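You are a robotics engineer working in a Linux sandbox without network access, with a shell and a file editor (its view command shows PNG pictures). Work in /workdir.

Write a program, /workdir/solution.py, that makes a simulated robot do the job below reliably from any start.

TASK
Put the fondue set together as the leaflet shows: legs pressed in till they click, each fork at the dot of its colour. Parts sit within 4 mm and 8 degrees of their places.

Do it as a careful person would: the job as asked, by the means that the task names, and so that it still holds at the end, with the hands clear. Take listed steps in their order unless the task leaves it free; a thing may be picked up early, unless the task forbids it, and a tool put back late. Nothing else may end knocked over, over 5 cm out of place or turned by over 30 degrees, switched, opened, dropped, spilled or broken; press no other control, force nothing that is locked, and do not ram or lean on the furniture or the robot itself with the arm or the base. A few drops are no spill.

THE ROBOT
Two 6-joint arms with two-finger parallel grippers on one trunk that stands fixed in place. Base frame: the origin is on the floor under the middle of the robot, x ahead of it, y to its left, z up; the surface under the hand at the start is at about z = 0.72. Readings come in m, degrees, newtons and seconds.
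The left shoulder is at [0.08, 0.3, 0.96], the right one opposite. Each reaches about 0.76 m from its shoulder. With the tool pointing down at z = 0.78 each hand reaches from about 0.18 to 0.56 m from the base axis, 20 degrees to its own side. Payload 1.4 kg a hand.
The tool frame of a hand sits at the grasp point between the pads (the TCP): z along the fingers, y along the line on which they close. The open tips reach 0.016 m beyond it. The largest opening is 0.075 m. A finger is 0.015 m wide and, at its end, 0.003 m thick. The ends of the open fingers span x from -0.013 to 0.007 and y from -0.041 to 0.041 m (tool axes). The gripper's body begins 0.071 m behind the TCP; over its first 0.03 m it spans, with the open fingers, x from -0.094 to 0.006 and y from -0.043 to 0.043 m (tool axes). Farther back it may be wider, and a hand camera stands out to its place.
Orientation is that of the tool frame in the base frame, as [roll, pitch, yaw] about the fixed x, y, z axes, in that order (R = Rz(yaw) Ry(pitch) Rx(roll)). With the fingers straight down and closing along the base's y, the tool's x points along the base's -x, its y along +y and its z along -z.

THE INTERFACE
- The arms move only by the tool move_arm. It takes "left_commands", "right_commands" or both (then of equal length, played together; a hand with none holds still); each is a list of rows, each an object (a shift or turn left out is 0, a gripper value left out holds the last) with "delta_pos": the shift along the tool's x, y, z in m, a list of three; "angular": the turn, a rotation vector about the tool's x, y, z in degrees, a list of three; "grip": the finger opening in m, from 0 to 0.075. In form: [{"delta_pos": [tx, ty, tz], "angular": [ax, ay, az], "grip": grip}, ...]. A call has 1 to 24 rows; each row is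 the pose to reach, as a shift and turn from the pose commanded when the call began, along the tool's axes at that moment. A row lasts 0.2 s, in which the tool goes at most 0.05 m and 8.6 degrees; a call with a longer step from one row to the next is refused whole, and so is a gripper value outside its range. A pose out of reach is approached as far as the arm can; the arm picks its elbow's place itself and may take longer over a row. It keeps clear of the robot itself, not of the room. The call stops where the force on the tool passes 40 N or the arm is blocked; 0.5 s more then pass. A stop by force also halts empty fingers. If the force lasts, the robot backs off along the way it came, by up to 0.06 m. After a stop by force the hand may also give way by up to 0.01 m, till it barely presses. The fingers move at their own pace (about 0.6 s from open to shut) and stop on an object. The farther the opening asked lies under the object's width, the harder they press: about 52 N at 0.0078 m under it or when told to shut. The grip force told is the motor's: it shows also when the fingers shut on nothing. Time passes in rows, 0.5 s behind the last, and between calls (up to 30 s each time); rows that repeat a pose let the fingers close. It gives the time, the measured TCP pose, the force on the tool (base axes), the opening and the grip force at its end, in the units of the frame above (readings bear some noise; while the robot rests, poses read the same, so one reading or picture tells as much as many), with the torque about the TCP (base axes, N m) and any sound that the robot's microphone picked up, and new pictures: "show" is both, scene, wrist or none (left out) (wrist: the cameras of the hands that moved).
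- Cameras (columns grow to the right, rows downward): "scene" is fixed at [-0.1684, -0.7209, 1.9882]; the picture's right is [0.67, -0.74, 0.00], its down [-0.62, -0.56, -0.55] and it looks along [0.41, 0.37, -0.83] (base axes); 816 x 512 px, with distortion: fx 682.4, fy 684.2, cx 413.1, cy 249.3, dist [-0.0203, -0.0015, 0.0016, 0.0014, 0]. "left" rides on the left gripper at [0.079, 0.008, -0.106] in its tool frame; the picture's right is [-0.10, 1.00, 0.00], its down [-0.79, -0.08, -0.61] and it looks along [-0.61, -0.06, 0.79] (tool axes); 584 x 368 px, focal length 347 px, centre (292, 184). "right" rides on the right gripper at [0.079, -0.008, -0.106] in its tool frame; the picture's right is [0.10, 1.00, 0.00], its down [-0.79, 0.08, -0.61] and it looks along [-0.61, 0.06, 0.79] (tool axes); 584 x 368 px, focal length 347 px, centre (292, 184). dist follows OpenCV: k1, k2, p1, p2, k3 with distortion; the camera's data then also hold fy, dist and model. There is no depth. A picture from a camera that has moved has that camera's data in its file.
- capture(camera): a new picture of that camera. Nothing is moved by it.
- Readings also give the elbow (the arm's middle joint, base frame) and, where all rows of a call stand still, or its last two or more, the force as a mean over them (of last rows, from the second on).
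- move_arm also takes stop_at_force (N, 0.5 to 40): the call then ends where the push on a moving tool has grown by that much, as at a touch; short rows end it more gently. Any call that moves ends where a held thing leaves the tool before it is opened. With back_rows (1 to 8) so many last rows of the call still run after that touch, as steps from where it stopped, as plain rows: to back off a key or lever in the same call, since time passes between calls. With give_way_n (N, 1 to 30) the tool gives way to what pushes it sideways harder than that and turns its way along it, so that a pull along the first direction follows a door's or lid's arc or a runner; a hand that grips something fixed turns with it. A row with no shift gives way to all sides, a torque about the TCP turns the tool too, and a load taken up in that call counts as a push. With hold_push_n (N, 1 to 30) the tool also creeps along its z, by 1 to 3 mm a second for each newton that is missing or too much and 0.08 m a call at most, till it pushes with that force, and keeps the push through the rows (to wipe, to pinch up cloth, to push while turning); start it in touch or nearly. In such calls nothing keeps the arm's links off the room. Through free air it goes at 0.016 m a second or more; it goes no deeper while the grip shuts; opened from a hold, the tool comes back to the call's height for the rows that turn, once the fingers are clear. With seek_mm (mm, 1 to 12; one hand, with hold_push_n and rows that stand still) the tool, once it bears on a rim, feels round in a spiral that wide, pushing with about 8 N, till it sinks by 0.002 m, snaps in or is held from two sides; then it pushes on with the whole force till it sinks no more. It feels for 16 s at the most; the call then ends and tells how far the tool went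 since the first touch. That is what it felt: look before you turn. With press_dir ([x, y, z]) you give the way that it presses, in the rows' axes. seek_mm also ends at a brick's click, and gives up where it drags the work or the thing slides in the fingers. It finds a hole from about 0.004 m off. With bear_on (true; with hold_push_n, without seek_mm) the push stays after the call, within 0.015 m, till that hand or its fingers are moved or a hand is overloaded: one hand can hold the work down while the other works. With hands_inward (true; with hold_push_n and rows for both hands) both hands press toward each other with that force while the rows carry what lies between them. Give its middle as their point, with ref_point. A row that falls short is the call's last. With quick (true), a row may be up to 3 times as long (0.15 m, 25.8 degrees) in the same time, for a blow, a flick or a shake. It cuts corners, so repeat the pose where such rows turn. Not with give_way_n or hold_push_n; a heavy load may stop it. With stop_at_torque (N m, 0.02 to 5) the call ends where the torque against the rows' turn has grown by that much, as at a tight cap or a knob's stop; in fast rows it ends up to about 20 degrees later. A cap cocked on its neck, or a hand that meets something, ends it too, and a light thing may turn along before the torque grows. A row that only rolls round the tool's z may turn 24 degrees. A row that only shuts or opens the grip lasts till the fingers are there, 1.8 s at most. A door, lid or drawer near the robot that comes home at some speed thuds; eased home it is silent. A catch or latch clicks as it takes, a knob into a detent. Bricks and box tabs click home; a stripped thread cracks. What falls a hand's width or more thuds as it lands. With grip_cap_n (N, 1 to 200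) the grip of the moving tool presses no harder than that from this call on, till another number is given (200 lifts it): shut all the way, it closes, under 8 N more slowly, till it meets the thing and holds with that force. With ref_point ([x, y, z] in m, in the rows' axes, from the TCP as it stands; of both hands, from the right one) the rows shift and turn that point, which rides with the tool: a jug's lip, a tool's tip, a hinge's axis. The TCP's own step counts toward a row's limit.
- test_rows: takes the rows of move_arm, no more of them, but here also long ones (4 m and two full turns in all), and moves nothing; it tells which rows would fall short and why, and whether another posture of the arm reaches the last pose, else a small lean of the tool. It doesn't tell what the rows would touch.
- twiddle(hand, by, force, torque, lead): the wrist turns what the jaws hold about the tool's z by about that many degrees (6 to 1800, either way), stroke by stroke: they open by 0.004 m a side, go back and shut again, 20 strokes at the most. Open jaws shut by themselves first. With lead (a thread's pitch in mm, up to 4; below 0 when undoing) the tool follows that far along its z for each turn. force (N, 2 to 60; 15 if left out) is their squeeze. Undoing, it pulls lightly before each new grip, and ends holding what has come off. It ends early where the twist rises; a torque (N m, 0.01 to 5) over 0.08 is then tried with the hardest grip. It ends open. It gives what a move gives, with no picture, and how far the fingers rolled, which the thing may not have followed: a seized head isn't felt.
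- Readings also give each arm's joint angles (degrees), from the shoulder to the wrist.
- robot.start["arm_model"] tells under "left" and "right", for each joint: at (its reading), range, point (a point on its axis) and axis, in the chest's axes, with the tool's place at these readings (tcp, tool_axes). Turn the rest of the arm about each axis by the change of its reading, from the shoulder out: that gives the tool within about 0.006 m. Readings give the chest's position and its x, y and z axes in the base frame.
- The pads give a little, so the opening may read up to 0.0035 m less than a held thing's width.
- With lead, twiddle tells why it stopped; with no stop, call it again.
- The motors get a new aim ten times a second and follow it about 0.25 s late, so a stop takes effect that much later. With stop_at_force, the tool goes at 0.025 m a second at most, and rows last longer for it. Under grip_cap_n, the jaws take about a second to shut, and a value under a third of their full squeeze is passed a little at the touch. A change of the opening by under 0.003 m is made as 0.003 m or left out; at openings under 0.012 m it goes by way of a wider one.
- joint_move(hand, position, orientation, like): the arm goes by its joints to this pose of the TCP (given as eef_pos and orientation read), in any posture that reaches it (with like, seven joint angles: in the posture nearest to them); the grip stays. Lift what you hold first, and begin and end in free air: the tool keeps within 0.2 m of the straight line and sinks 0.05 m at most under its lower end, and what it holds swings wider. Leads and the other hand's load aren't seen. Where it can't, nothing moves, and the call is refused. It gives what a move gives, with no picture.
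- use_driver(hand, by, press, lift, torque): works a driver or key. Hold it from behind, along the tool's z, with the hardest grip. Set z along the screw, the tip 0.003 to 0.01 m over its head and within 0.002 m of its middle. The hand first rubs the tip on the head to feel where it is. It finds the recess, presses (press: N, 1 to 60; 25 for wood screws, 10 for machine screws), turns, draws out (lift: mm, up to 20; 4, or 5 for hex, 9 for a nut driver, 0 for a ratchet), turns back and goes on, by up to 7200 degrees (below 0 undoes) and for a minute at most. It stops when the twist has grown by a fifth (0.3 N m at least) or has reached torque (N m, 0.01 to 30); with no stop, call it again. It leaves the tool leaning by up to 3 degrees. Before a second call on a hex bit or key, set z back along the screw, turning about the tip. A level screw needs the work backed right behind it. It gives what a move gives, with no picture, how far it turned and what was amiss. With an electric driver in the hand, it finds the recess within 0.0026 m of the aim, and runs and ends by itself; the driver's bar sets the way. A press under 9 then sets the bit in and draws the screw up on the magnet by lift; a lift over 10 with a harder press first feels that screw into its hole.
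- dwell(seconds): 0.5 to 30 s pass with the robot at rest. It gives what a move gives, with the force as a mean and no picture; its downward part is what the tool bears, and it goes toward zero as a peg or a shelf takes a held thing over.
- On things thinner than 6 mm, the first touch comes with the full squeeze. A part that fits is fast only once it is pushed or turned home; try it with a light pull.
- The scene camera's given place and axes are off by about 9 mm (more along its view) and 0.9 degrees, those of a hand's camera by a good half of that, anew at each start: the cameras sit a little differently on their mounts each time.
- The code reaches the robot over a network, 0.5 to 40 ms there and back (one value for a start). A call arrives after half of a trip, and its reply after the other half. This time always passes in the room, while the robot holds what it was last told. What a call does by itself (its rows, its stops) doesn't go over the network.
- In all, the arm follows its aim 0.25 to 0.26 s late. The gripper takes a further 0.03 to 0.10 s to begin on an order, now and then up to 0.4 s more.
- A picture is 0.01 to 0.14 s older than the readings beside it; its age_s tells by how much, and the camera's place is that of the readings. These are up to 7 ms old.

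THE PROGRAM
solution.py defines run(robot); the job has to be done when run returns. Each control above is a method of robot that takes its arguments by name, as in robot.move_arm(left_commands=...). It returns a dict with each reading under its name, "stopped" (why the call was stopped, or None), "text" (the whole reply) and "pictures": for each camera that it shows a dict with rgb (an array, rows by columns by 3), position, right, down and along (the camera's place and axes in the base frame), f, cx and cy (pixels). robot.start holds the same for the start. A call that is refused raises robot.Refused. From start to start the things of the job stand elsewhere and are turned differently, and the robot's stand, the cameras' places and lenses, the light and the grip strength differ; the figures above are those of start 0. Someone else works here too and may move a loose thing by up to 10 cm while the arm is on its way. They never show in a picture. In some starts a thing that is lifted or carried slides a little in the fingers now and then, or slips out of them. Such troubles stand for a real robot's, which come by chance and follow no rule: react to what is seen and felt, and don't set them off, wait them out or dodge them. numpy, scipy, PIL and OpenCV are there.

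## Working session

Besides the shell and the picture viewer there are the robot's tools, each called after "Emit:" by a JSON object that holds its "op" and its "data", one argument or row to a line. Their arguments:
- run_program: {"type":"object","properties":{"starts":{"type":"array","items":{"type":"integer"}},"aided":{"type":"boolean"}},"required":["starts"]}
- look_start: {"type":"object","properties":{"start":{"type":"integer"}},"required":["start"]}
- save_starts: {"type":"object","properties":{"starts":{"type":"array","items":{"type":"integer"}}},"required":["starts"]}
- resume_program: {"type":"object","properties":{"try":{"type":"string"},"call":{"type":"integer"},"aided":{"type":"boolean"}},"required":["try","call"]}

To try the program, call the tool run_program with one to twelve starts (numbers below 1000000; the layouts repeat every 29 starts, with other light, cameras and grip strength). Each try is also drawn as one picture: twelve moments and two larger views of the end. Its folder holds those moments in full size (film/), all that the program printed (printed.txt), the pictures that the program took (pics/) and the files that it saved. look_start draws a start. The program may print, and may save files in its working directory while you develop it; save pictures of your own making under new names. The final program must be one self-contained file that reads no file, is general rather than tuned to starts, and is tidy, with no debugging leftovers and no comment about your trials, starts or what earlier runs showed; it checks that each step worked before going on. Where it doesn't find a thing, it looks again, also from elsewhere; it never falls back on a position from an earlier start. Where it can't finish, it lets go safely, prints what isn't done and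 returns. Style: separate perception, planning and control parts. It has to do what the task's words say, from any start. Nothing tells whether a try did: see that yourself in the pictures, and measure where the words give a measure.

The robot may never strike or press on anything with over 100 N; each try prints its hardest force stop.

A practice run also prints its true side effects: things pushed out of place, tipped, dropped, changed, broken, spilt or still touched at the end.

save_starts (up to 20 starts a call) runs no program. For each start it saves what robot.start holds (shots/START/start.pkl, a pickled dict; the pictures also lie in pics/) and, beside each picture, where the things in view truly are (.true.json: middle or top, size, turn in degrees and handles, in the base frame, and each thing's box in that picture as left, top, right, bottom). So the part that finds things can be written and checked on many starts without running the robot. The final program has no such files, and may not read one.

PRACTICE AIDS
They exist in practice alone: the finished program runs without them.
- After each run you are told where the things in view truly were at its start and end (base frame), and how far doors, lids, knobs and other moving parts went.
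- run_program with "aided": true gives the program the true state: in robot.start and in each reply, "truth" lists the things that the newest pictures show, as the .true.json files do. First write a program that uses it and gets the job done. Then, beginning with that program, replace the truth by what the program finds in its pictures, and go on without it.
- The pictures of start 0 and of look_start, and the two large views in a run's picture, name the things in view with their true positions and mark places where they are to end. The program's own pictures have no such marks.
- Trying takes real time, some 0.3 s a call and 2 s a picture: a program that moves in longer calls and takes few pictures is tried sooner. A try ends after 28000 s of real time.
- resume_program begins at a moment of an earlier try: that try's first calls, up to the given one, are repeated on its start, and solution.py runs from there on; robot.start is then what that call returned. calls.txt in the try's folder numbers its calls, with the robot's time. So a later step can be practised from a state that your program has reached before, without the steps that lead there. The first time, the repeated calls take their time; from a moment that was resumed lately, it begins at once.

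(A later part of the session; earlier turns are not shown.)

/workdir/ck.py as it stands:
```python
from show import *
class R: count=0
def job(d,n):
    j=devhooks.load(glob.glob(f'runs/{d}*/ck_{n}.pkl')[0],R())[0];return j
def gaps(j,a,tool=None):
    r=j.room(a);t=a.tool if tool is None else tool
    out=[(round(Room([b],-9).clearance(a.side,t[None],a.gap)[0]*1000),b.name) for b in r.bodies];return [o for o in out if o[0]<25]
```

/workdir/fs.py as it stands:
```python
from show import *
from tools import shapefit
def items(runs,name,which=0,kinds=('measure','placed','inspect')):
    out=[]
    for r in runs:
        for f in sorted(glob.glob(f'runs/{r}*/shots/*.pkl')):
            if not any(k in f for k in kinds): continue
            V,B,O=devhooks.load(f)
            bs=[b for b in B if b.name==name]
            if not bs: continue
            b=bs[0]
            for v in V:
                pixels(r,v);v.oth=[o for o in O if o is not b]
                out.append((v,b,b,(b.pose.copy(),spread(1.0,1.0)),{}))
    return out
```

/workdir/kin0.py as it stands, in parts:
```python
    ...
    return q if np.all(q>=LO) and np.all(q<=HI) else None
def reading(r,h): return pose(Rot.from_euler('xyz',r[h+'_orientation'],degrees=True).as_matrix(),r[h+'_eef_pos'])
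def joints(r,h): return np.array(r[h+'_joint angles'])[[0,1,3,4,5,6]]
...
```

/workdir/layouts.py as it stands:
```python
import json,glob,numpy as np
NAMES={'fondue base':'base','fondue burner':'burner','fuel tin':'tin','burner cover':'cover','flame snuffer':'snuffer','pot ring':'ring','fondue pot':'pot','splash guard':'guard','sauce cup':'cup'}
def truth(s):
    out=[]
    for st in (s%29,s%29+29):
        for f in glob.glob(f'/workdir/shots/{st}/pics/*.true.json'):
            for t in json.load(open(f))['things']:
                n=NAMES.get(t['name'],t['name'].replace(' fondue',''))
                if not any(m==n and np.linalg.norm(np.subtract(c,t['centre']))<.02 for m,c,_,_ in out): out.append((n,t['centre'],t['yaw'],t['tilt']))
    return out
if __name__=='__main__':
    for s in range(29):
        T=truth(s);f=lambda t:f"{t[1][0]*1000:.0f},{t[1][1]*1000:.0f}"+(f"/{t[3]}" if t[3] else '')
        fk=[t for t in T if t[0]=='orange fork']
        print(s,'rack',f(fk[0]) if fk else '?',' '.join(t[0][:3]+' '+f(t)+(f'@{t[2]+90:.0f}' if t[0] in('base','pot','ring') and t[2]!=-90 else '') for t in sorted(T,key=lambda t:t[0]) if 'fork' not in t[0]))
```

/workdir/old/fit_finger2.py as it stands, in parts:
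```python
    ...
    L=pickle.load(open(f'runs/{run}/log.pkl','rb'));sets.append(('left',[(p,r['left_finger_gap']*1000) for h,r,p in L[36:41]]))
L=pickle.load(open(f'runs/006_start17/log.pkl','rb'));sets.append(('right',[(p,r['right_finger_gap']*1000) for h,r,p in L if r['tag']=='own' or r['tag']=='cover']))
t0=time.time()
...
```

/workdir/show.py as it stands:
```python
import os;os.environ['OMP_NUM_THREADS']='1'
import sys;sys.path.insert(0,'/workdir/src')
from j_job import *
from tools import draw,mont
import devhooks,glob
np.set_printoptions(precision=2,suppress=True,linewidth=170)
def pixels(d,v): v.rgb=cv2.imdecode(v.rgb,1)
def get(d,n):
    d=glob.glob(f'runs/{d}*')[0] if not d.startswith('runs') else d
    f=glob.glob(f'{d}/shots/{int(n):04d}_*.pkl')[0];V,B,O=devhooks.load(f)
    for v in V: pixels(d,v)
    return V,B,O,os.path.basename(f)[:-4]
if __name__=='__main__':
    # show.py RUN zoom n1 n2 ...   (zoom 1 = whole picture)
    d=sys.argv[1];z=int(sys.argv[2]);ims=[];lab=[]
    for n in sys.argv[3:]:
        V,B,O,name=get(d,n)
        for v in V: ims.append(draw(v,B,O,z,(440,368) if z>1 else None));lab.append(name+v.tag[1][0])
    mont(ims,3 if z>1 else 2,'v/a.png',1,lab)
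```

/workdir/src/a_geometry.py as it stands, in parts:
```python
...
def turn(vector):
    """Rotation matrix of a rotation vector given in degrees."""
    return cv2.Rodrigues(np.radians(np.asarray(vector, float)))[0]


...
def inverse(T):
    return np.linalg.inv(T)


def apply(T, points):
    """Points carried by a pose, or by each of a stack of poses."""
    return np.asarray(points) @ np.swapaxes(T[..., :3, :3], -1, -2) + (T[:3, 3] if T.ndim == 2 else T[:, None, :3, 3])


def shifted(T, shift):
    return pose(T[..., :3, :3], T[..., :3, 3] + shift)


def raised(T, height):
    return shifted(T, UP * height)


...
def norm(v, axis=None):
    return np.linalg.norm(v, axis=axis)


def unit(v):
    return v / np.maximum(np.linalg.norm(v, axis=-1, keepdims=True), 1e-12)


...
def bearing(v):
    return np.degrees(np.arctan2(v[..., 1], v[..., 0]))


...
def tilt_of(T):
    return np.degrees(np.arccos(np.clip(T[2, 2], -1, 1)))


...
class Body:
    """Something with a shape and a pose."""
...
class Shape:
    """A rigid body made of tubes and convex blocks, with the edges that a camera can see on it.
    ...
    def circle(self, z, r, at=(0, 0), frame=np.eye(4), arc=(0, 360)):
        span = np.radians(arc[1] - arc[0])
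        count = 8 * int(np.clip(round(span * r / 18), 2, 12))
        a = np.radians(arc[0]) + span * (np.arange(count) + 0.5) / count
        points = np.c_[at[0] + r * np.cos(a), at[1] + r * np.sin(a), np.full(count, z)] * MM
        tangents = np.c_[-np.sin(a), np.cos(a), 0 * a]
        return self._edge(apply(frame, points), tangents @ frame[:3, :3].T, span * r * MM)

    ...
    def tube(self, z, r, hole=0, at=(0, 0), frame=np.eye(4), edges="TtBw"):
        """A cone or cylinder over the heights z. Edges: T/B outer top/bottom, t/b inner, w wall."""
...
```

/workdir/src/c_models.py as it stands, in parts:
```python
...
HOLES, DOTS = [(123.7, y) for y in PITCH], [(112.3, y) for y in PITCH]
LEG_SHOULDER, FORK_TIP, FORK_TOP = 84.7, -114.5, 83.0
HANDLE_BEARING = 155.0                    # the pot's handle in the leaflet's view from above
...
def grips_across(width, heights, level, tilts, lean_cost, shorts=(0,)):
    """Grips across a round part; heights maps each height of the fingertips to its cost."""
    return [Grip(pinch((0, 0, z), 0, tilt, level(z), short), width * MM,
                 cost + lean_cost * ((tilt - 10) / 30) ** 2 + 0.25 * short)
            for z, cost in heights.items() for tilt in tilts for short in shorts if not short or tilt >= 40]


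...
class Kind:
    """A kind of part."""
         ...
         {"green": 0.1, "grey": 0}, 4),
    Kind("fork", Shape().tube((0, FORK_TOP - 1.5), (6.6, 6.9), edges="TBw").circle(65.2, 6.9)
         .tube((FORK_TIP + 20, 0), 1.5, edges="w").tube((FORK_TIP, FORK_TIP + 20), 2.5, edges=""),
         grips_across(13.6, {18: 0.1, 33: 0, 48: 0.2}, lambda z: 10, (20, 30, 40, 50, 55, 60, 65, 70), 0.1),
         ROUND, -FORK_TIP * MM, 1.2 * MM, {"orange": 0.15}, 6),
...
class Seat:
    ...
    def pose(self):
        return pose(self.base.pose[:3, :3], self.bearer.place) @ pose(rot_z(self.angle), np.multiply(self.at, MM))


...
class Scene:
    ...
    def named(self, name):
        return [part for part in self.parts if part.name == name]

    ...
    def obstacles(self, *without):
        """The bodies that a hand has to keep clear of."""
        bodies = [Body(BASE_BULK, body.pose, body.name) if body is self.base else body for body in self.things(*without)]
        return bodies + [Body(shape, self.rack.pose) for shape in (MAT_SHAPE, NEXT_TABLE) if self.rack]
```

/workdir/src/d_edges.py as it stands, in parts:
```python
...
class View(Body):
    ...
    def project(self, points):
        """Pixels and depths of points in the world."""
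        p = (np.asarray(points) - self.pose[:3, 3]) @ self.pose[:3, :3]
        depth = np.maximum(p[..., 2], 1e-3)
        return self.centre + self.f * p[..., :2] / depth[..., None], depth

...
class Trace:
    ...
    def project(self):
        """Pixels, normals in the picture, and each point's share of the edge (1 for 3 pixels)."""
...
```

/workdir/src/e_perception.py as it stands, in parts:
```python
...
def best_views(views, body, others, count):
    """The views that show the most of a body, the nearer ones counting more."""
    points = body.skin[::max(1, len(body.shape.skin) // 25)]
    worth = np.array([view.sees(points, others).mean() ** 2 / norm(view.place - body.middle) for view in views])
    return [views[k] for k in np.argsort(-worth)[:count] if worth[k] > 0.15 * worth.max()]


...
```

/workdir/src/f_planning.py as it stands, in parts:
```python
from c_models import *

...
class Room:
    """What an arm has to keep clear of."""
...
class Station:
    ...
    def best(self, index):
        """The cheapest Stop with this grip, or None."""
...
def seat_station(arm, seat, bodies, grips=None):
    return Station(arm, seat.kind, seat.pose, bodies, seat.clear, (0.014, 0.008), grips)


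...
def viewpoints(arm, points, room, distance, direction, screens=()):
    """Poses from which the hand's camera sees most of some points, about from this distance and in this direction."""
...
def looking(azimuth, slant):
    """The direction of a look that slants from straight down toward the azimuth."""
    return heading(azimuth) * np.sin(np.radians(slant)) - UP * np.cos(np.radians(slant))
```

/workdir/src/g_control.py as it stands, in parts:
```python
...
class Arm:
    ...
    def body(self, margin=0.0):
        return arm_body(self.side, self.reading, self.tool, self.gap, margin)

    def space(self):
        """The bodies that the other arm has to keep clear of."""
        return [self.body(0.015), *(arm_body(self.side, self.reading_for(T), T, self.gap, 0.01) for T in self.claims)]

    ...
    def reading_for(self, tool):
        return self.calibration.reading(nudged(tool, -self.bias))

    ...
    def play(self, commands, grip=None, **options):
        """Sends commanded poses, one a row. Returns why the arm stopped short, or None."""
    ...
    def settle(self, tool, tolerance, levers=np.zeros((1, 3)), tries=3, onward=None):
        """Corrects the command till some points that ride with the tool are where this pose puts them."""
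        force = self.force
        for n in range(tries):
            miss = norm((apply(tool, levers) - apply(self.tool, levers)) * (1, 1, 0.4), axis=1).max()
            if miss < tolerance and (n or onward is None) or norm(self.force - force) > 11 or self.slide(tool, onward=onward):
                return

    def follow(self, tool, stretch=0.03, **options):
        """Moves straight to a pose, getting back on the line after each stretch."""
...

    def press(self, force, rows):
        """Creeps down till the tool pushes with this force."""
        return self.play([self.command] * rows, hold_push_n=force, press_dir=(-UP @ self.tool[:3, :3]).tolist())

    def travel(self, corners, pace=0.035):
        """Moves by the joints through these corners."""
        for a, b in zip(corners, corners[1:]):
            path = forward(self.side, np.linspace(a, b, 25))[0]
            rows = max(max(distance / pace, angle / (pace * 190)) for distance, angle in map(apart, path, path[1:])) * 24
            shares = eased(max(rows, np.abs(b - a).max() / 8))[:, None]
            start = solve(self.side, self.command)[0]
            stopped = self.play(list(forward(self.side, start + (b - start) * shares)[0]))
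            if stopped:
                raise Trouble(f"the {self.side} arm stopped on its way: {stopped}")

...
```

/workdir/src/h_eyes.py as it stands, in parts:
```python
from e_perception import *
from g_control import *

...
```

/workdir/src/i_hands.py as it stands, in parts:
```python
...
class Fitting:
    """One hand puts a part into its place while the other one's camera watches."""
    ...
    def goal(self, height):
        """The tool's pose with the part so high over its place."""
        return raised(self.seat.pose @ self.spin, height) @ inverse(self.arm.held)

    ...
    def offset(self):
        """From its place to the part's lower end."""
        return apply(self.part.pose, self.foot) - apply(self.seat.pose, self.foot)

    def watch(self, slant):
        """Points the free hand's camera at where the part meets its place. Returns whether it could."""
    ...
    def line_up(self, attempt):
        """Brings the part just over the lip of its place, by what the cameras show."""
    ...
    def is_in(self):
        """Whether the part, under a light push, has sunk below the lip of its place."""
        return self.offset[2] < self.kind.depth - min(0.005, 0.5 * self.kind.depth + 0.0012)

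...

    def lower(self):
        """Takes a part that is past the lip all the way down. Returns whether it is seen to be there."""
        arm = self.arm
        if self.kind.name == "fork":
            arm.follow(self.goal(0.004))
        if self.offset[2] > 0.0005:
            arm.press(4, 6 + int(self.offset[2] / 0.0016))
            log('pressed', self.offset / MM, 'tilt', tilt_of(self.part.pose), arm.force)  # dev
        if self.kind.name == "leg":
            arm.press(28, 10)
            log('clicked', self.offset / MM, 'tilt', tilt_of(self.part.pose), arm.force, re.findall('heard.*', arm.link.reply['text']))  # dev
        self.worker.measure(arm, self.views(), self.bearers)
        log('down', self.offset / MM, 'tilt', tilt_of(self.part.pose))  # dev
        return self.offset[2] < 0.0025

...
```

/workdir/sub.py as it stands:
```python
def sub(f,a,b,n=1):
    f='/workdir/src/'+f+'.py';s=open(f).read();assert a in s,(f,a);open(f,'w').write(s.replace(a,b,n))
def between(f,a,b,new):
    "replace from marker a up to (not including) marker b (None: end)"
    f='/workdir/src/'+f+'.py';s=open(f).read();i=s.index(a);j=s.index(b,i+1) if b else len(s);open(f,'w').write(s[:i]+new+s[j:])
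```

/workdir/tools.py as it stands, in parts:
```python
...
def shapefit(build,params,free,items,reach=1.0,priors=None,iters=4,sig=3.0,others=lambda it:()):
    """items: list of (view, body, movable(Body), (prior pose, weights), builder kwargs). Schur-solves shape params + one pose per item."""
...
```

View /workdir/v/a.png

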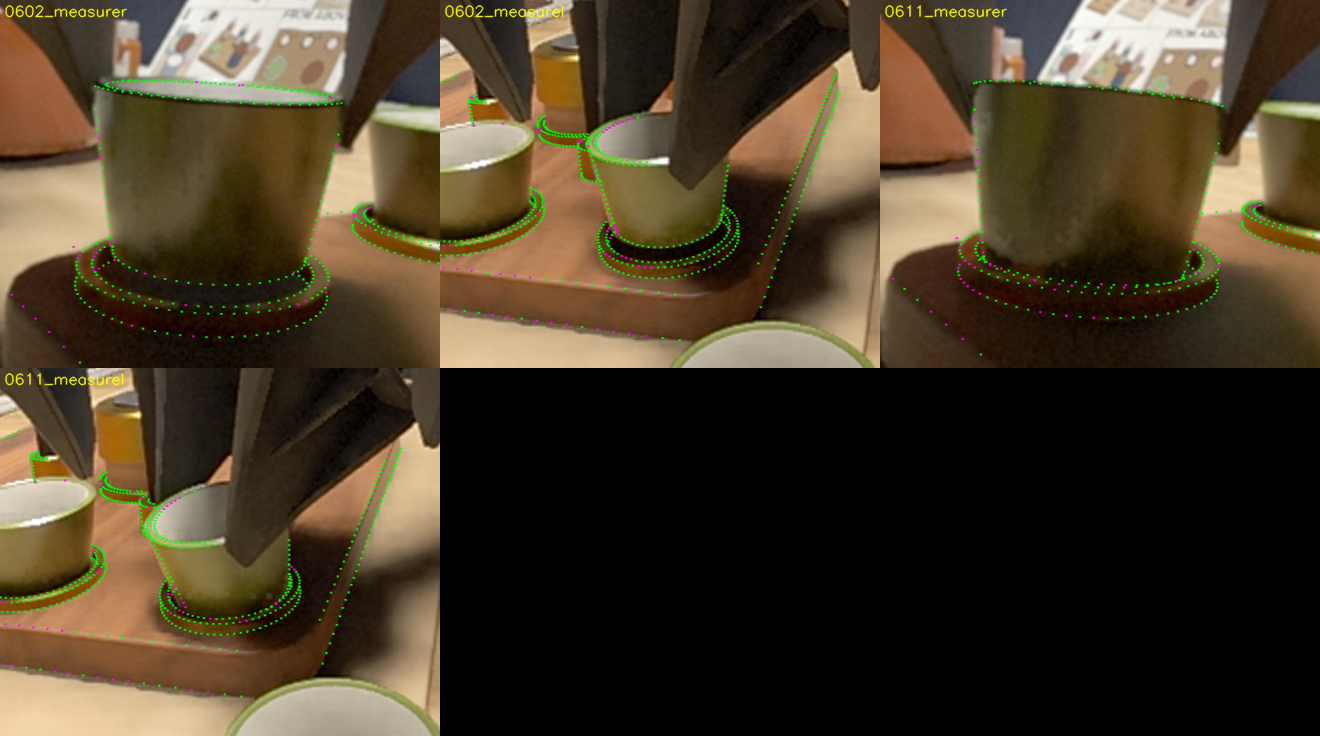

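```bash
cd /workdir; cat > /tmp/e.py <<'EOF'
import sys;sys.path.insert(0,'/workdir')
from sub import *
between('g_control','    def press(self','    def travel','''    def press(self, force, rows, path=()):
        """Creeps down till the tool pushes with this force, then keeps that push along a path of the tool."""
        steps = [self.command @ inverse(self.reading_for(path[0])) @ self.reading_for(tool) for tool in path]
        return self.play([self.command] * rows + steps, hold_push_n=force, press_dir=(-UP @ self.tool[:3, :3]).tolist())

''')
sub('i_hands','''    def lower(self):''','''    def hook(self, way, error=0, lean=7, out=0.003, draw=0.004, force=3):
        """Lets one side of a tight lid down outside the lip, draws it against that, and levels the lid."""
        arm = self.arm

        def tool(aside, angle):
            level = shifted(self.goal(self.kind.depth + HOVER), way * aside + error)
            return level @ arm.held @ pose(turn(np.cross(UP, way) @ (level @ arm.held)[:3, :3] * angle)) @ inverse(arm.held)

        arm.settle(tool(out, lean), 0.7 * MM, apply(arm.held, self.levers), 3, -UP)
        path = [tool(aside, lean) for aside in np.linspace(out, -draw, 7)] + [tool(-draw, angle) for angle in np.linspace(lean, 0, 7)]
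        log('hook0', self.offset / MM, 'tilt', tilt_of(self.part.pose), arm.force)  # dev
        arm.press(force, 4, path + [tool(aside, 0) for aside in np.linspace(-draw, 0, 6)])
        log('hooked', self.offset / MM, 'tilt', tilt_of(self.part.pose), arm.force)  # dev
        return self.is_in()

    def lower(self):''')
EOF
python3 /tmp/e.py; cat > src/devcfg.py <<'EOF'
RESUME="/workdir/runs/015_start17/ck_110.pkl"
STOP=None
def patch(j):
    from j_job import Fitting,log,unit,raised,HOVER,MM,np,UP
    for a in j.arms.values(): a.claims=[]
    def put_in(s):
        s.watch(50);arm=s.arm
        for k,(ex,ey,kw) in enumerate([(0,0,{}),(1.5,0,{}),(-1.5,0,{}),(0,1.5,{}),(0,-1.5,{}),(1.2,1.2,dict(force=5)),(-1.2,-1.2,dict(force=5)),(1.2,-1.2,dict(lean=10)),(-1.2,1.2,dict(lean=10)),(2.5,0,dict(lean=10))]):
            s.line_up(k)
            way=unit(arm.tool[:3,1]*(1,1,0))*(1 if k%2 else -1)
            ok=s.hook(way,np.array([ex,ey,0])*MM,**kw);log('RESULT',k,ex,ey,kw,way,ok)
            arm.follow(raised(arm.tool,s.kind.depth+HOVER+.003-s.offset[2]))
        raise SystemExit
    Fitting.put_in=put_in
EOF
```

```text
(no output)
```

Emit:
{"op": "resume_program", "data": {
  "try": "015_start17",
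  "call": 110
}}

```text
start 17: the program ran to its end; ended at 396 s after 128 calls; force stops 0; side effects: fondue cover is still touched; picture: runs/021_start17/film.png
truly, at the start (base frame, m): fondue base middle [0.435, -0.11, 0.799], turned -90.0 degrees; fondue burner middle [0.608, -0.306, 0.744], turned 147.0 degrees; fuel tin middle [0.3, -0.31, 0.747], turned -90.0 degrees; burner cover middle [0.47, -0.31, 0.742], turned -90.0 degrees; flame snuffer middle [0.38, -0.31, 0.742], turned -90.0 degrees; pot ring middle [0.342, -0.425, 0.736], turned -90.0 degrees; fondue pot middle [0.403, 0.296, 0.767], turned 127.0 degrees; splash guard middle [0.52, -0.43, 0.741], turned -90.0 degrees; sauce cup middle [0.272, 0.091, 0.746], turned 165.0 degrees; sauce cup middle [0.365, 0.105, 0.746], turned 171.0 degrees; sauce cup middle [0.492, 0.129, 0.746], turned 179.0 degrees; sauce cup middle [0.667, -0.051, 0.737], turned -33.0 degrees; red fondue fork middle [0.413, -0.537, 0.835], turned -90.0 degrees; orange fondue fork middle [0.305, -0.537, 0.835], turned -90.0 degrees; yellow fondue fork middle [0.485, -0.537, 0.835], turned -90.0 degrees; green fondue fork middle [0.341, -0.537, 0.835], turned -90.0 degrees
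truly, at the end (base frame, m): fondue base middle [0.435, -0.11, 0.799], turned -90.0 degrees; fondue burner middle [0.418, -0.109, 0.762], turned -178.0 degrees; fuel tin middle [0.418, -0.109, 0.769], turned -71.0 degrees; burner cover middle [0.419, -0.109, 0.792], turned -64.0 degrees; flame snuffer middle [0.38, -0.31, 0.742], turned -90.0 degrees; pot ring middle [0.342, -0.425, 0.736], turned -90.0 degrees; fondue pot middle [0.403, 0.296, 0.767], turned 127.0 degrees; splash guard middle [0.52, -0.43, 0.741], turned -90.0 degrees; sauce cup middle [0.272, 0.091, 0.746], turned 165.0 degrees; sauce cup middle [0.365, 0.105, 0.746], turned 171.0 degrees; sauce cup middle [0.492, 0.129, 0.746], turned 179.0 degrees; sauce cup middle [0.667, -0.051, 0.737], turned -33.0 degrees; red fondue fork middle [0.413, -0.537, 0.835], turned -90.0 degrees; orange fondue fork middle [0.305, -0.537, 0.835], turned -90.0 degrees; yellow fondue fork middle [0.485, -0.537, 0.835], turned -90.0 degrees; green fondue fork middle [0.341, -0.537, 0.835], turned -90.0 degrees
```

```bash
cd /workdir; ./lg 021 "hook|RESULT|Trouble" 150
```

```text
[137] hook0 [2.0,-2.5,10.6] tilt 6.77 [1.0,0.2,0.5]
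[138] hooked [0.1,-0.3,-0.4] tilt 0.53 [-2.4,-1.8,4.1]
[138] RESULT 0 0 0 {} [0.5,-0.9,-0.0] True
[147] hook0 [-0.1,3.0,10.3] tilt 6.84 [0.0,0.7,0.0]
[148] hooked [0.2,0.5,-1.5] tilt 0.36 [-0.7,-1.0,3.5]
[148] RESULT 1 1.50 0 {} [-0.5,0.9,0.0] True
[156] hook0 [-0.5,-2.9,10.0] tilt 6.92 [-1.7,-0.5,-0.1]
[157] hooked [-1.1,-1.2,6.7] tilt 0.35 [-0.4,0.8,4.9]
[157] RESULT 2 -1.50 0 {} [0.5,-0.9,-0.0] False
[172] hook0 [-1.7,4.7,10.9] tilt 6.72 [0.6,0.5,1.1]
[173] hooked [0.1,0.9,-1.0] tilt 0.28 [-2.8,-1.2,0.8]
[173] RESULT 3 0 1.50 {} [-0.5,0.9,0.0] True
[181] hook0 [1.3,-3.5,10.8] tilt 6.94 [0.8,0.0,0.4]
[182] hooked [0.1,-1.3,-0.9] tilt 0.28 [-2.1,-1.2,3.1]
[182] RESULT 4 0 -1.50 {} [0.5,-0.9,-0.0] True
[190] hook0 [-0.9,4.0,9.8] tilt 6.69 [-1.1,-1.7,0.3]
[191] hooked [1.4,2.1,3.4] tilt 0.12 [0.4,0.6,4.9]
[191] RESULT 5 1.20 1.20 {'force': 5} [-0.5,0.9,0.0] False
[201] hook0 [0.4,-3.5,10.1] tilt 6.87 [-1.0,-0.2,-1.0]
[202] hooked [0.1,-0.7,-1.2] tilt 0.51 [-0.7,0.4,4.0]
[202] RESULT 6 -1.20 -1.20 {'force': 5} [0.5,-0.9,0.0] True
[217] hook0 [-0.5,1.2,9.4] tilt 9.70 [-1.2,-1.4,0.4]
[218] hooked [0.4,-0.0,-0.1] tilt 0.30 [0.8,0.0,2.9]
[218] RESULT 7 1.20 -1.20 {'lean': 10} [-0.5,0.9,-0.0] True
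[226] hook0 [0.5,-0.8,10.9] tilt 9.86 [0.3,0.0,0.2]
[227] hooked [0.1,0.4,-0.5] tilt 0.65 [-2.0,-1.6,2.2]
[227] RESULT 8 -1.20 1.20 {'lean': 10} [0.5,-0.9,0.0] True
[236] hook0 [0.8,3.0,11.0] tilt 9.88 [-0.5,-0.7,0.0]
[237] hooked [1.6,0.8,7.3] tilt 0.10 [1.0,-1.3,5.9]
[237] RESULT 9 2.50 0 {'lean': 10} [-0.5,0.9,-0.0] False
```

```bash
cd /workdir; python3 - <<'EOF'
from show import *
V,B,O,n=get('020',826);V2=get('020',702)[0];V3,B3,O3,_=get('020',677)
def crop(v,c,w,h,s):
    im=(255*(v.rgb[...,::-1]/255.)**.6).astype(np.uint8);p=v.project(c)[0].astype(int)
    im=cv2.copyMakeBorder(im,200,200,200,200,0)[p[1]+200-h//2:p[1]+200+h//2,p[0]+200-w//2:p[0]+200+w//2]
    return cv2.resize(im,None,fx=s,fy=s,interpolation=cv2.INTER_CUBIC)[::-1,::-1]
f=B[0];f3=B3[0]
ims=[crop(V[2],apply(f.pose,UP*-.05),50,240,3),crop(V[0],apply(f.pose,UP*.02),80,240,3),crop(V3[1],apply(f3.pose,UP*.02),80,240,3),crop(V3[0],apply(f3.pose,UP*.02),80,240,3),crop(V3[1],apply(f3.pose,UP*-.07),80,240,3)]
cv2.imwrite('v/a.png',np.hstack(ims))
EOF
```

```text
(no output)
```

View /workdir/v/a.png

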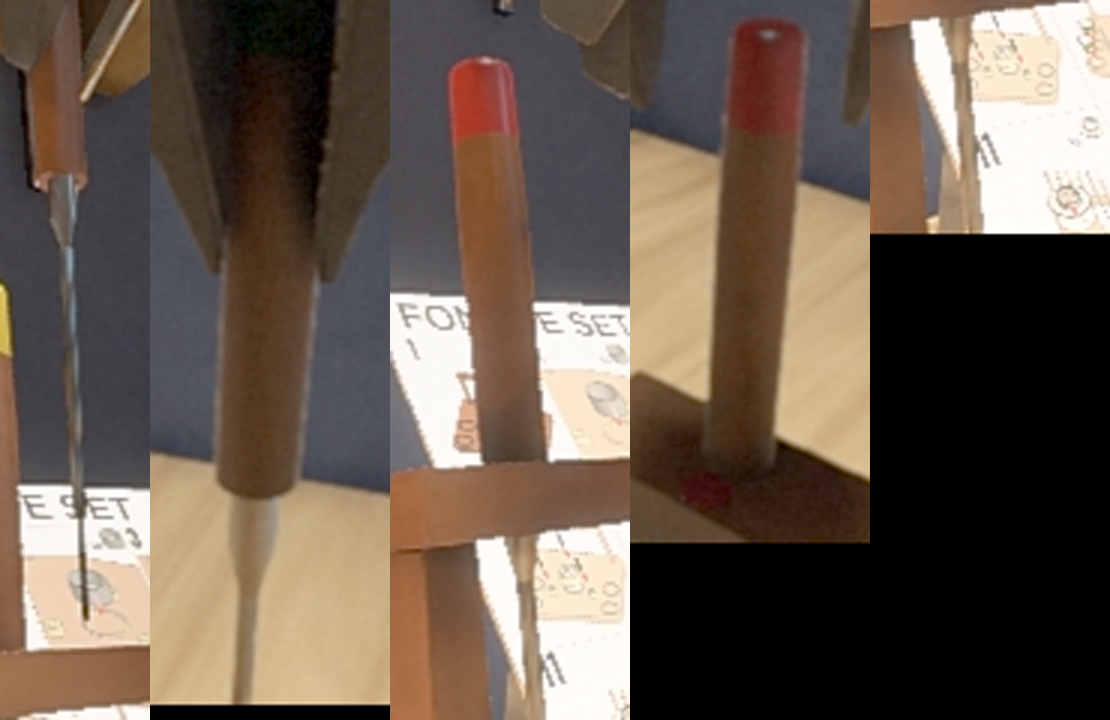

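```bash
cd /workdir; python3 - <<'EOF'
from fs import *
I=items(['020'],'fork',kinds=('measure','placed'));I=[i for i in I if i[0].tag[0]<860 and i[0].tag[0] not in range(634,642)];print(len(I))
cnt={}
for i in I: cnt[id(i[1])]=cnt.get(id(i[1]),0)+1
I=[i for i in I if cnt[id(i[1])]>1];print(len(I))
p=dict(R0=6.8,R1=6.9,H=83,cap=65.2,f=3.6,f1=-8,f2=-17,r=1.5)
def build(p): return Shape().tube((0,p['H']),(p['R0'],p['R1']),edges='TBw').circle(p['cap'],p['R1']).tube((-7,0),p['f'],edges='w').tube((-17,-7),(p['r'],p['f1']),edges='w').tube((-91,-17),p['r'],edges='w')
p['f1']=3.5
print(shapefit(build,p,['R0','R1','H','cap','f','f1','r'],I,others=lambda v:v.oth,iters=7))
# the prongs in the rack
V,B,O,n=get('020',621) if glob.glob('runs/020*/shots/0621*') else get('020',int(os.path.basename(glob.glob('runs/020*/shots/*caps*')[0])[:4]))
V2=get('020',927)[0];print(len(V2))
fk=get('020',927)[1][-1]
vs=best_views(V2,fk,[],2)
def crop(v,c,w,h,s):
    im=(255*(v.rgb[...,::-1]/255.)**.6).astype(np.uint8);p=v.project(c)[0].astype(int)
    im=cv2.copyMakeBorder(im,200,200,200,200,0)[p[1]+200-h//2:p[1]+200+h//2,p[0]+200-w//2:p[0]+200+w//2]
    return cv2.resize(im,None,fx=s,fy=s,interpolation=cv2.INTER_CUBIC)[::-1,::-1]
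tip=apply(fk.pose,UP*-.1)
cv2.imwrite('v/a.png',np.hstack([crop(v,tip,80,80,6) for v in vs]));print([norm(v.place-tip)/v.f*1000 for v in vs])
EOF
```

```text
49
46
R0=6.52(0.03) R1=6.82(0.06) H=83.49(0.08) cap=65.64(0.09) f=3.70(0.06) f1=4.44(0.09) r=1.61(0.02)
16
[np.float64(0.9701742873279547), np.float64(1.1228217447619688)]
```

View /workdir/v/a.png

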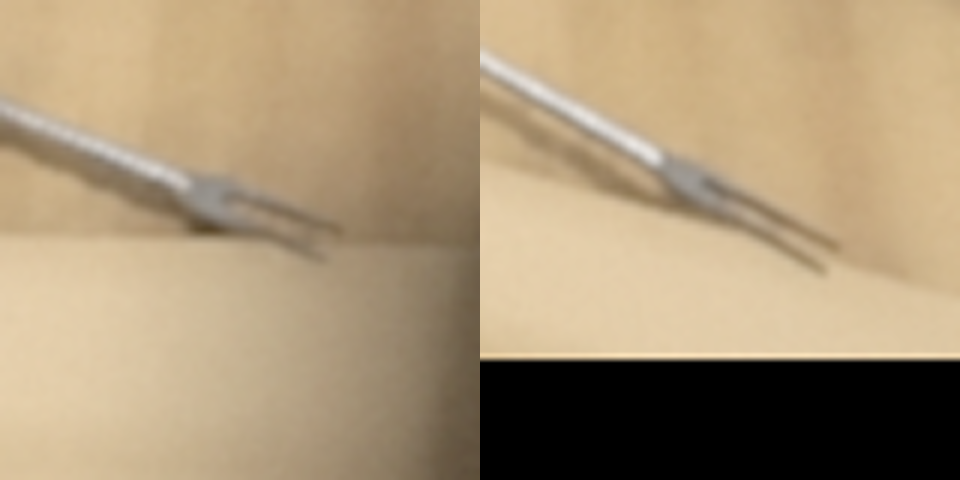

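```bash
cd /workdir; cat > /tmp/e.py <<'EOF'
import sys;sys.path.insert(0,'/workdir')
from sub import *
between('c_models','    Kind("fork"','         grips_across(13.6','''    Kind("fork", Shape().tube((0, FORK_TOP), (6.55, 6.85), edges="TBw").circle(65.6, 6.85).tube((-9, 0), 3.7, edges="w")
         .tube((-17, -9), (1.6, 3.7), edges="w").tube((-88, -17), 1.6, edges="w").tube((FORK_TIP, -88), 3, edges=""),
''')
sub('c_models','84.7, -114.5, 83.0','84.7, -114.5, 83.5')
EOF
python3 /tmp/e.py; python3 - <<'EOF'
from ck import *
j=job('020',802);R,L=j.arms['right'],j.arms['left']
class Rep(dict): pass
def put(a,T):
    r=a.reading_for(T);j.link.reply[a.side+'_eef_pos']=r[:3,3];j.link.reply[a.side+'_orientation']=Rotation.from_matrix(r[:3,:3]).as_euler('xyz',degrees=True)
seats=j.seats['fork']
for p in j.scene.named('fork'):
    if p.seat: keep=p
for k in (0,3,5):
    seat=seats[k];f=seat.wants
    others=[b for b in j.scene.obstacles(f) if b.name!='fork']+[Body(f.shape,s.pose,'fork') for s in seats[:k]]
    st=seat_station(R,seat,others);gi=[i for i,g in enumerate(st.grips) if abs(180-tilt_of(g.tool)-40)<1][1];stop=st.best(gi)
    put(R,raised(stop.tool,.12));j.link.reply['right_finger_gap']=.013;R.claims=[stop.tool]
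    pts=apply(seat.pose,np.array([[0,0,z] for z in (.002,.01,.03,.06,.09)]))
    room=Room([*others,*R.space()])
    for az,sl in((-90,60),(-60,60),(-30,60),(-10,60),(-30,80),(-30,40)):
        ts=viewpoints(L,pts,room,.2,looking(az,sl),[*others,R.body()])
        d=[pts[0]-(t@L.mount)[:3,3] for t in ts[:2]];print(k,az,sl,[(round(bearing(x)),round(np.degrees(np.arccos(-unit(x)[2]))),round(norm(x)*1000)) for x in d])
EOF
```

```text
Traceback (most recent call last):
  File "<stdin>", line 13, in <module>
AttributeError: 'NoneType' object has no attribute 'tool'
```

```bash
cd /workdir; cat > /tmp/t.py <<'EOF'
import sys;sys.path.insert(0,'/workdir')
from ck import *
j=job('020',802);R,L=j.arms['right'],j.arms['left']
def put(a,T):
    r=a.reading_for(T);j.link.reply[a.side+'_eef_pos']=r[:3,3];j.link.reply[a.side+'_orientation']=Rotation.from_matrix(r[:3,:3]).as_euler('xyz',degrees=True)
seats=j.seats['fork']
for k in (0,3,5):
    seat=seats[k];f=seat.wants
    others=[b for b in j.scene.obstacles(f) if b.name!='fork']+[Body(f.shape,s.pose,'fork') for s in seats[:k]]
    st=seat_station(R,seat,others);print([(round(180-tilt_of(g.tool)),round(g.tool[2,3]*1000),round(st.best(i).cost,2)) for i,g in enumerate(st.grips) if st.best(i)])
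    stop=min((st.best(i) for i in range(len(st.grips)) if st.best(i)),key=lambda s:s.cost)
    put(R,raised(stop.tool,.12));j.link.reply['right_finger_gap']=.013;R.claims=[stop.tool]
    pts=apply(seat.pose,np.array([[0,0,z] for z in (.002,.01,.03,.06,.09)]))
    room=Room([*others,*R.space()])
    for az,sl in((-90,60),(-60,60),(-30,60),(-10,60),(-30,80),(-30,40)):
        ts=viewpoints(L,pts,room,.2,looking(az,sl),[*others,R.body()])
        d=[pts[0]-(t@L.mount)[:3,3] for t in ts[:2]];print(k,az,sl,[(round(bearing(x)),round(np.degrees(np.arccos(-unit(x)[2]))),round(norm(x)*1000)) for x in d])
EOF
python3 /tmp/t.py
```

```text
[(40, 33, np.float64(0.0)), (50, 32, np.float64(0.0)), (55, 31, np.float64(0.0)), (60, 31, np.float64(0.0)), (65, 30, np.float64(0.0)), (70, 29, np.float64(0.0)), (50, 47, np.float64(0.0)), (55, 46, np.float64(0.0)), (60, 46, np.float64(0.0)), (65, 45, np.float64(0.0)), (70, 44, np.float64(0.0)), (50, 62, np.float64(0.0)), (55, 61, np.float64(0.0)), (60, 61, np.float64(0.0)), (65, 60, np.float64(0.0)), (70, 59, np.float64(0.0))]
0 -90 60 [(-83, 67, 252), (-73, 67, 252)]
0 -60 60 [(-53, 67, 252), (-63, 67, 252)]
0 -30 60 [(-53, 67, 252), (-43, 76, 246)]
0 -10 60 [(-33, 68, 302), (-23, 78, 296)]
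0 -30 80 [(-43, 76, 246), (-33, 86, 240)]
0 -30 40 [(-53, 67, 252), (-53, 59, 307)]
[(30, 34, np.float64(0.66)), (40, 33, np.float64(0.14)), (50, 32, np.float64(0.02)), (55, 31, np.float64(0.0)), (60, 31, np.float64(0.0)), (65, 30, np.float64(0.0)), (70, 29, np.float64(0.0)), (40, 48, np.float64(0.01)), (50, 47, np.float64(0.0)), (55, 46, np.float64(0.0)), (60, 46, np.float64(0.0)), (65, 45, np.float64(0.0)), (70, 44, np.float64(0.0)), (40, 63, np.float64(0.0)), (50, 62, np.float64(0.0)), (55, 61, np.float64(0.0)), (60, 61, np.float64(0.0)), (65, 60, np.float64(0.0)), (70, 59, np.float64(0.0))]
3 -90 60 [(-71, 59, 307), (-71, 68, 302)]
3 -60 60 [(-51, 76, 246), (-61, 59, 307)]
3 -30 60 [(-51, 76, 246), (-41, 68, 302)]
3 -10 60 [(-41, 68, 302), (-31, 78, 296)]
3 -30 80 [(-41, 86, 240), (-51, 76, 246)]
3 -30 40 [(-61, 59, 307), (-41, 68, 302)]
[(30, 34, np.float64(0.6)), (40, 33, np.float64(0.21)), (50, 32, np.float64(0.07)), (55, 31, np.float64(0.02)), (60, 31, np.float64(0.0)), (65, 30, np.float64(0.0)), (70, 29, np.float64(0.01)), (30, 49, np.float64(0.07)), (40, 48, np.float64(0.0)), (50, 47, np.float64(0.0)), (55, 46, np.float64(0.0)), (60, 46, np.float64(0.0)), (65, 45, np.float64(0.0)), (70, 44, np.float64(0.01)), (40, 63, np.float64(0.0)), (50, 62, np.float64(0.0)), (55, 61, np.float64(0.0)), (60, 61, np.float64(0.0)), (65, 60, np.float64(0.0)), (70, 59, np.float64(0.01))]
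5 -90 60 [(-65, 68, 302), (-55, 76, 246)]
5 -60 60 [(-55, 76, 246), (-55, 68, 302)]
5 -30 60 [(-45, 68, 302), (-55, 76, 246)]
5 -10 60 [(-35, 78, 296), (-45, 68, 302)]
5 -30 80 [(-55, 76, 246), (-35, 78, 296)]
5 -30 40 [(-45, 68, 302), (-55, 68, 302)]
```

```bash
cd /workdir; cat devworld.py t6.py
```

```text
import sys;sys.path.insert(0,'/workdir/src')
from f_planning import *
from layouts import truth
np.set_printoptions(precision=3,suppress=True,linewidth=170)
class FakeArm:
    def __init__(s,side): s.side=side
    def reading_for(s,T): return T
    def reaches(s,T): return solve(s.side,T)[1]>SLACK
def world(s):
    T=truth(s);parts=[]
    o=[t for t in T if t[0]=='orange fork'][0][1];rack=Body(RACK_SHAPE,pose(p=(o[0]+.09,o[1]-.003,MAT)),'rack');mat=Body(MAT_SHAPE,rack.pose,'mat')
    for n,c,yaw,tilt in T:
        if n=='base': base=Body(BASE_BULK,pose(rot_z(yaw+90),(c[0],c[1],MAT)),'base')
        elif 'fork' not in n:
            k=KINDS[n];R=rot_z(yaw-90 if n=='pot' else yaw+90)
            if tilt: R=rot_y(tilt if c[0]>.4 else -tilt)@R
            m=k.shape.bounds.mean(0) if n!='ring' else [0,0,.006]
            parts.append(Part(k,pose(R,np.array(c)-R@m)))
    holders=[Body(HOLDER,rack.pose@pose(p=(.186,.804+.05*k,0)),'holder') for k in range(3)]
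    for h in holders: p=Part(KINDS['leg'],h.pose);p.stuck=.019;parts.append(p)
    for x in PITCH: p=Part(KINDS['fork'],rack.pose@pose(p=(x*MM,0,RACK*MM)));p.stuck=-FORK_TIP*MM;parts.append(p)
    return base,[rack,mat,*holders],parts
import os;os.environ['OMP_NUM_THREADS']='1'
import sys,time;sys.path.insert(0,'/workdir/src')
from h_eyes import *
from tools import *
import copy
from devworld import world
def load(d):
    V,B,C=pickle.load(open(f'{d}/survey.pkl','rb'));base=Body(BASE,B,'base')
    P=lattice((.27,.45,0),.01)+(.52,-.1,MAT)
    if hasattr(V[0],'wood'): return V,base
    for v in V: v.kept={};v.wood=np.zeros(3)
    for v in V:
        t=v.shrunk(2).tints(P[v.sees(P,[base])]);v.wood=np.median(t[t[:,2]>3.5],0)
    return V,base
if __name__=='__main__':
  data={};ims=[]
  for s in (1,19,23,12):
    V,base=load(f'runs/009_start{s}');b,fixed,parts=world(s)
    G=base.pose@inverse(b.pose) if s!=23 else np.eye(4)
    for p in parts: p.pose=G@p.pose
    allb=[base,*parts]
    for p in parts:
        if p.name=='fork': continue
        vs=sorted([v for v in V if v.sees(p.middle[None],[q for q in allb if q is not p])[0]],key=lambda v:norm(v.place-p.middle))[:5]
        if not vs: continue
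        sh=lattice((.014,.014,.004),.002)
        sc=sum(t.scan(sh) for t in (Trace(v.shrunk(2),p,allb) for v in vs) if len(t)>5);p.pose=shifted(p.pose,sh[sc.argmax()])
        for v in vs: v.slopes
        vs=[copy.copy(v) for v in vs]
        fit([(v,p) for v in vs],{p:(p.pose,spread(5,12)),**{v:(v.pose,spread(1.5,.25)) for v in vs}},allb)
        su=support(vs,p,allb);print(s,p.name,np.round(su,2),p.place*1000,round(tilt_of(p.pose)),[round(support([v],p,allb)[0],2) for v in vs])
        ims.append(draw(vs[0],[p],allb,2,(200,200)))
        for v in vs:
            P=apply(p.pose,p.shape.skin);c=p.middle;P=c+(P-c)*(.9 if p.name not in('ring',) else .96)
            P=P[v.sees(P,[q for q in allb if q is not p])]
            if su[0]>.45: data.setdefault(p.name,[]).append(v.tints(P))
  pickle.dump(data,open('tints.pkl','wb'));mont(ims,10,'v/a.png',.9)
```

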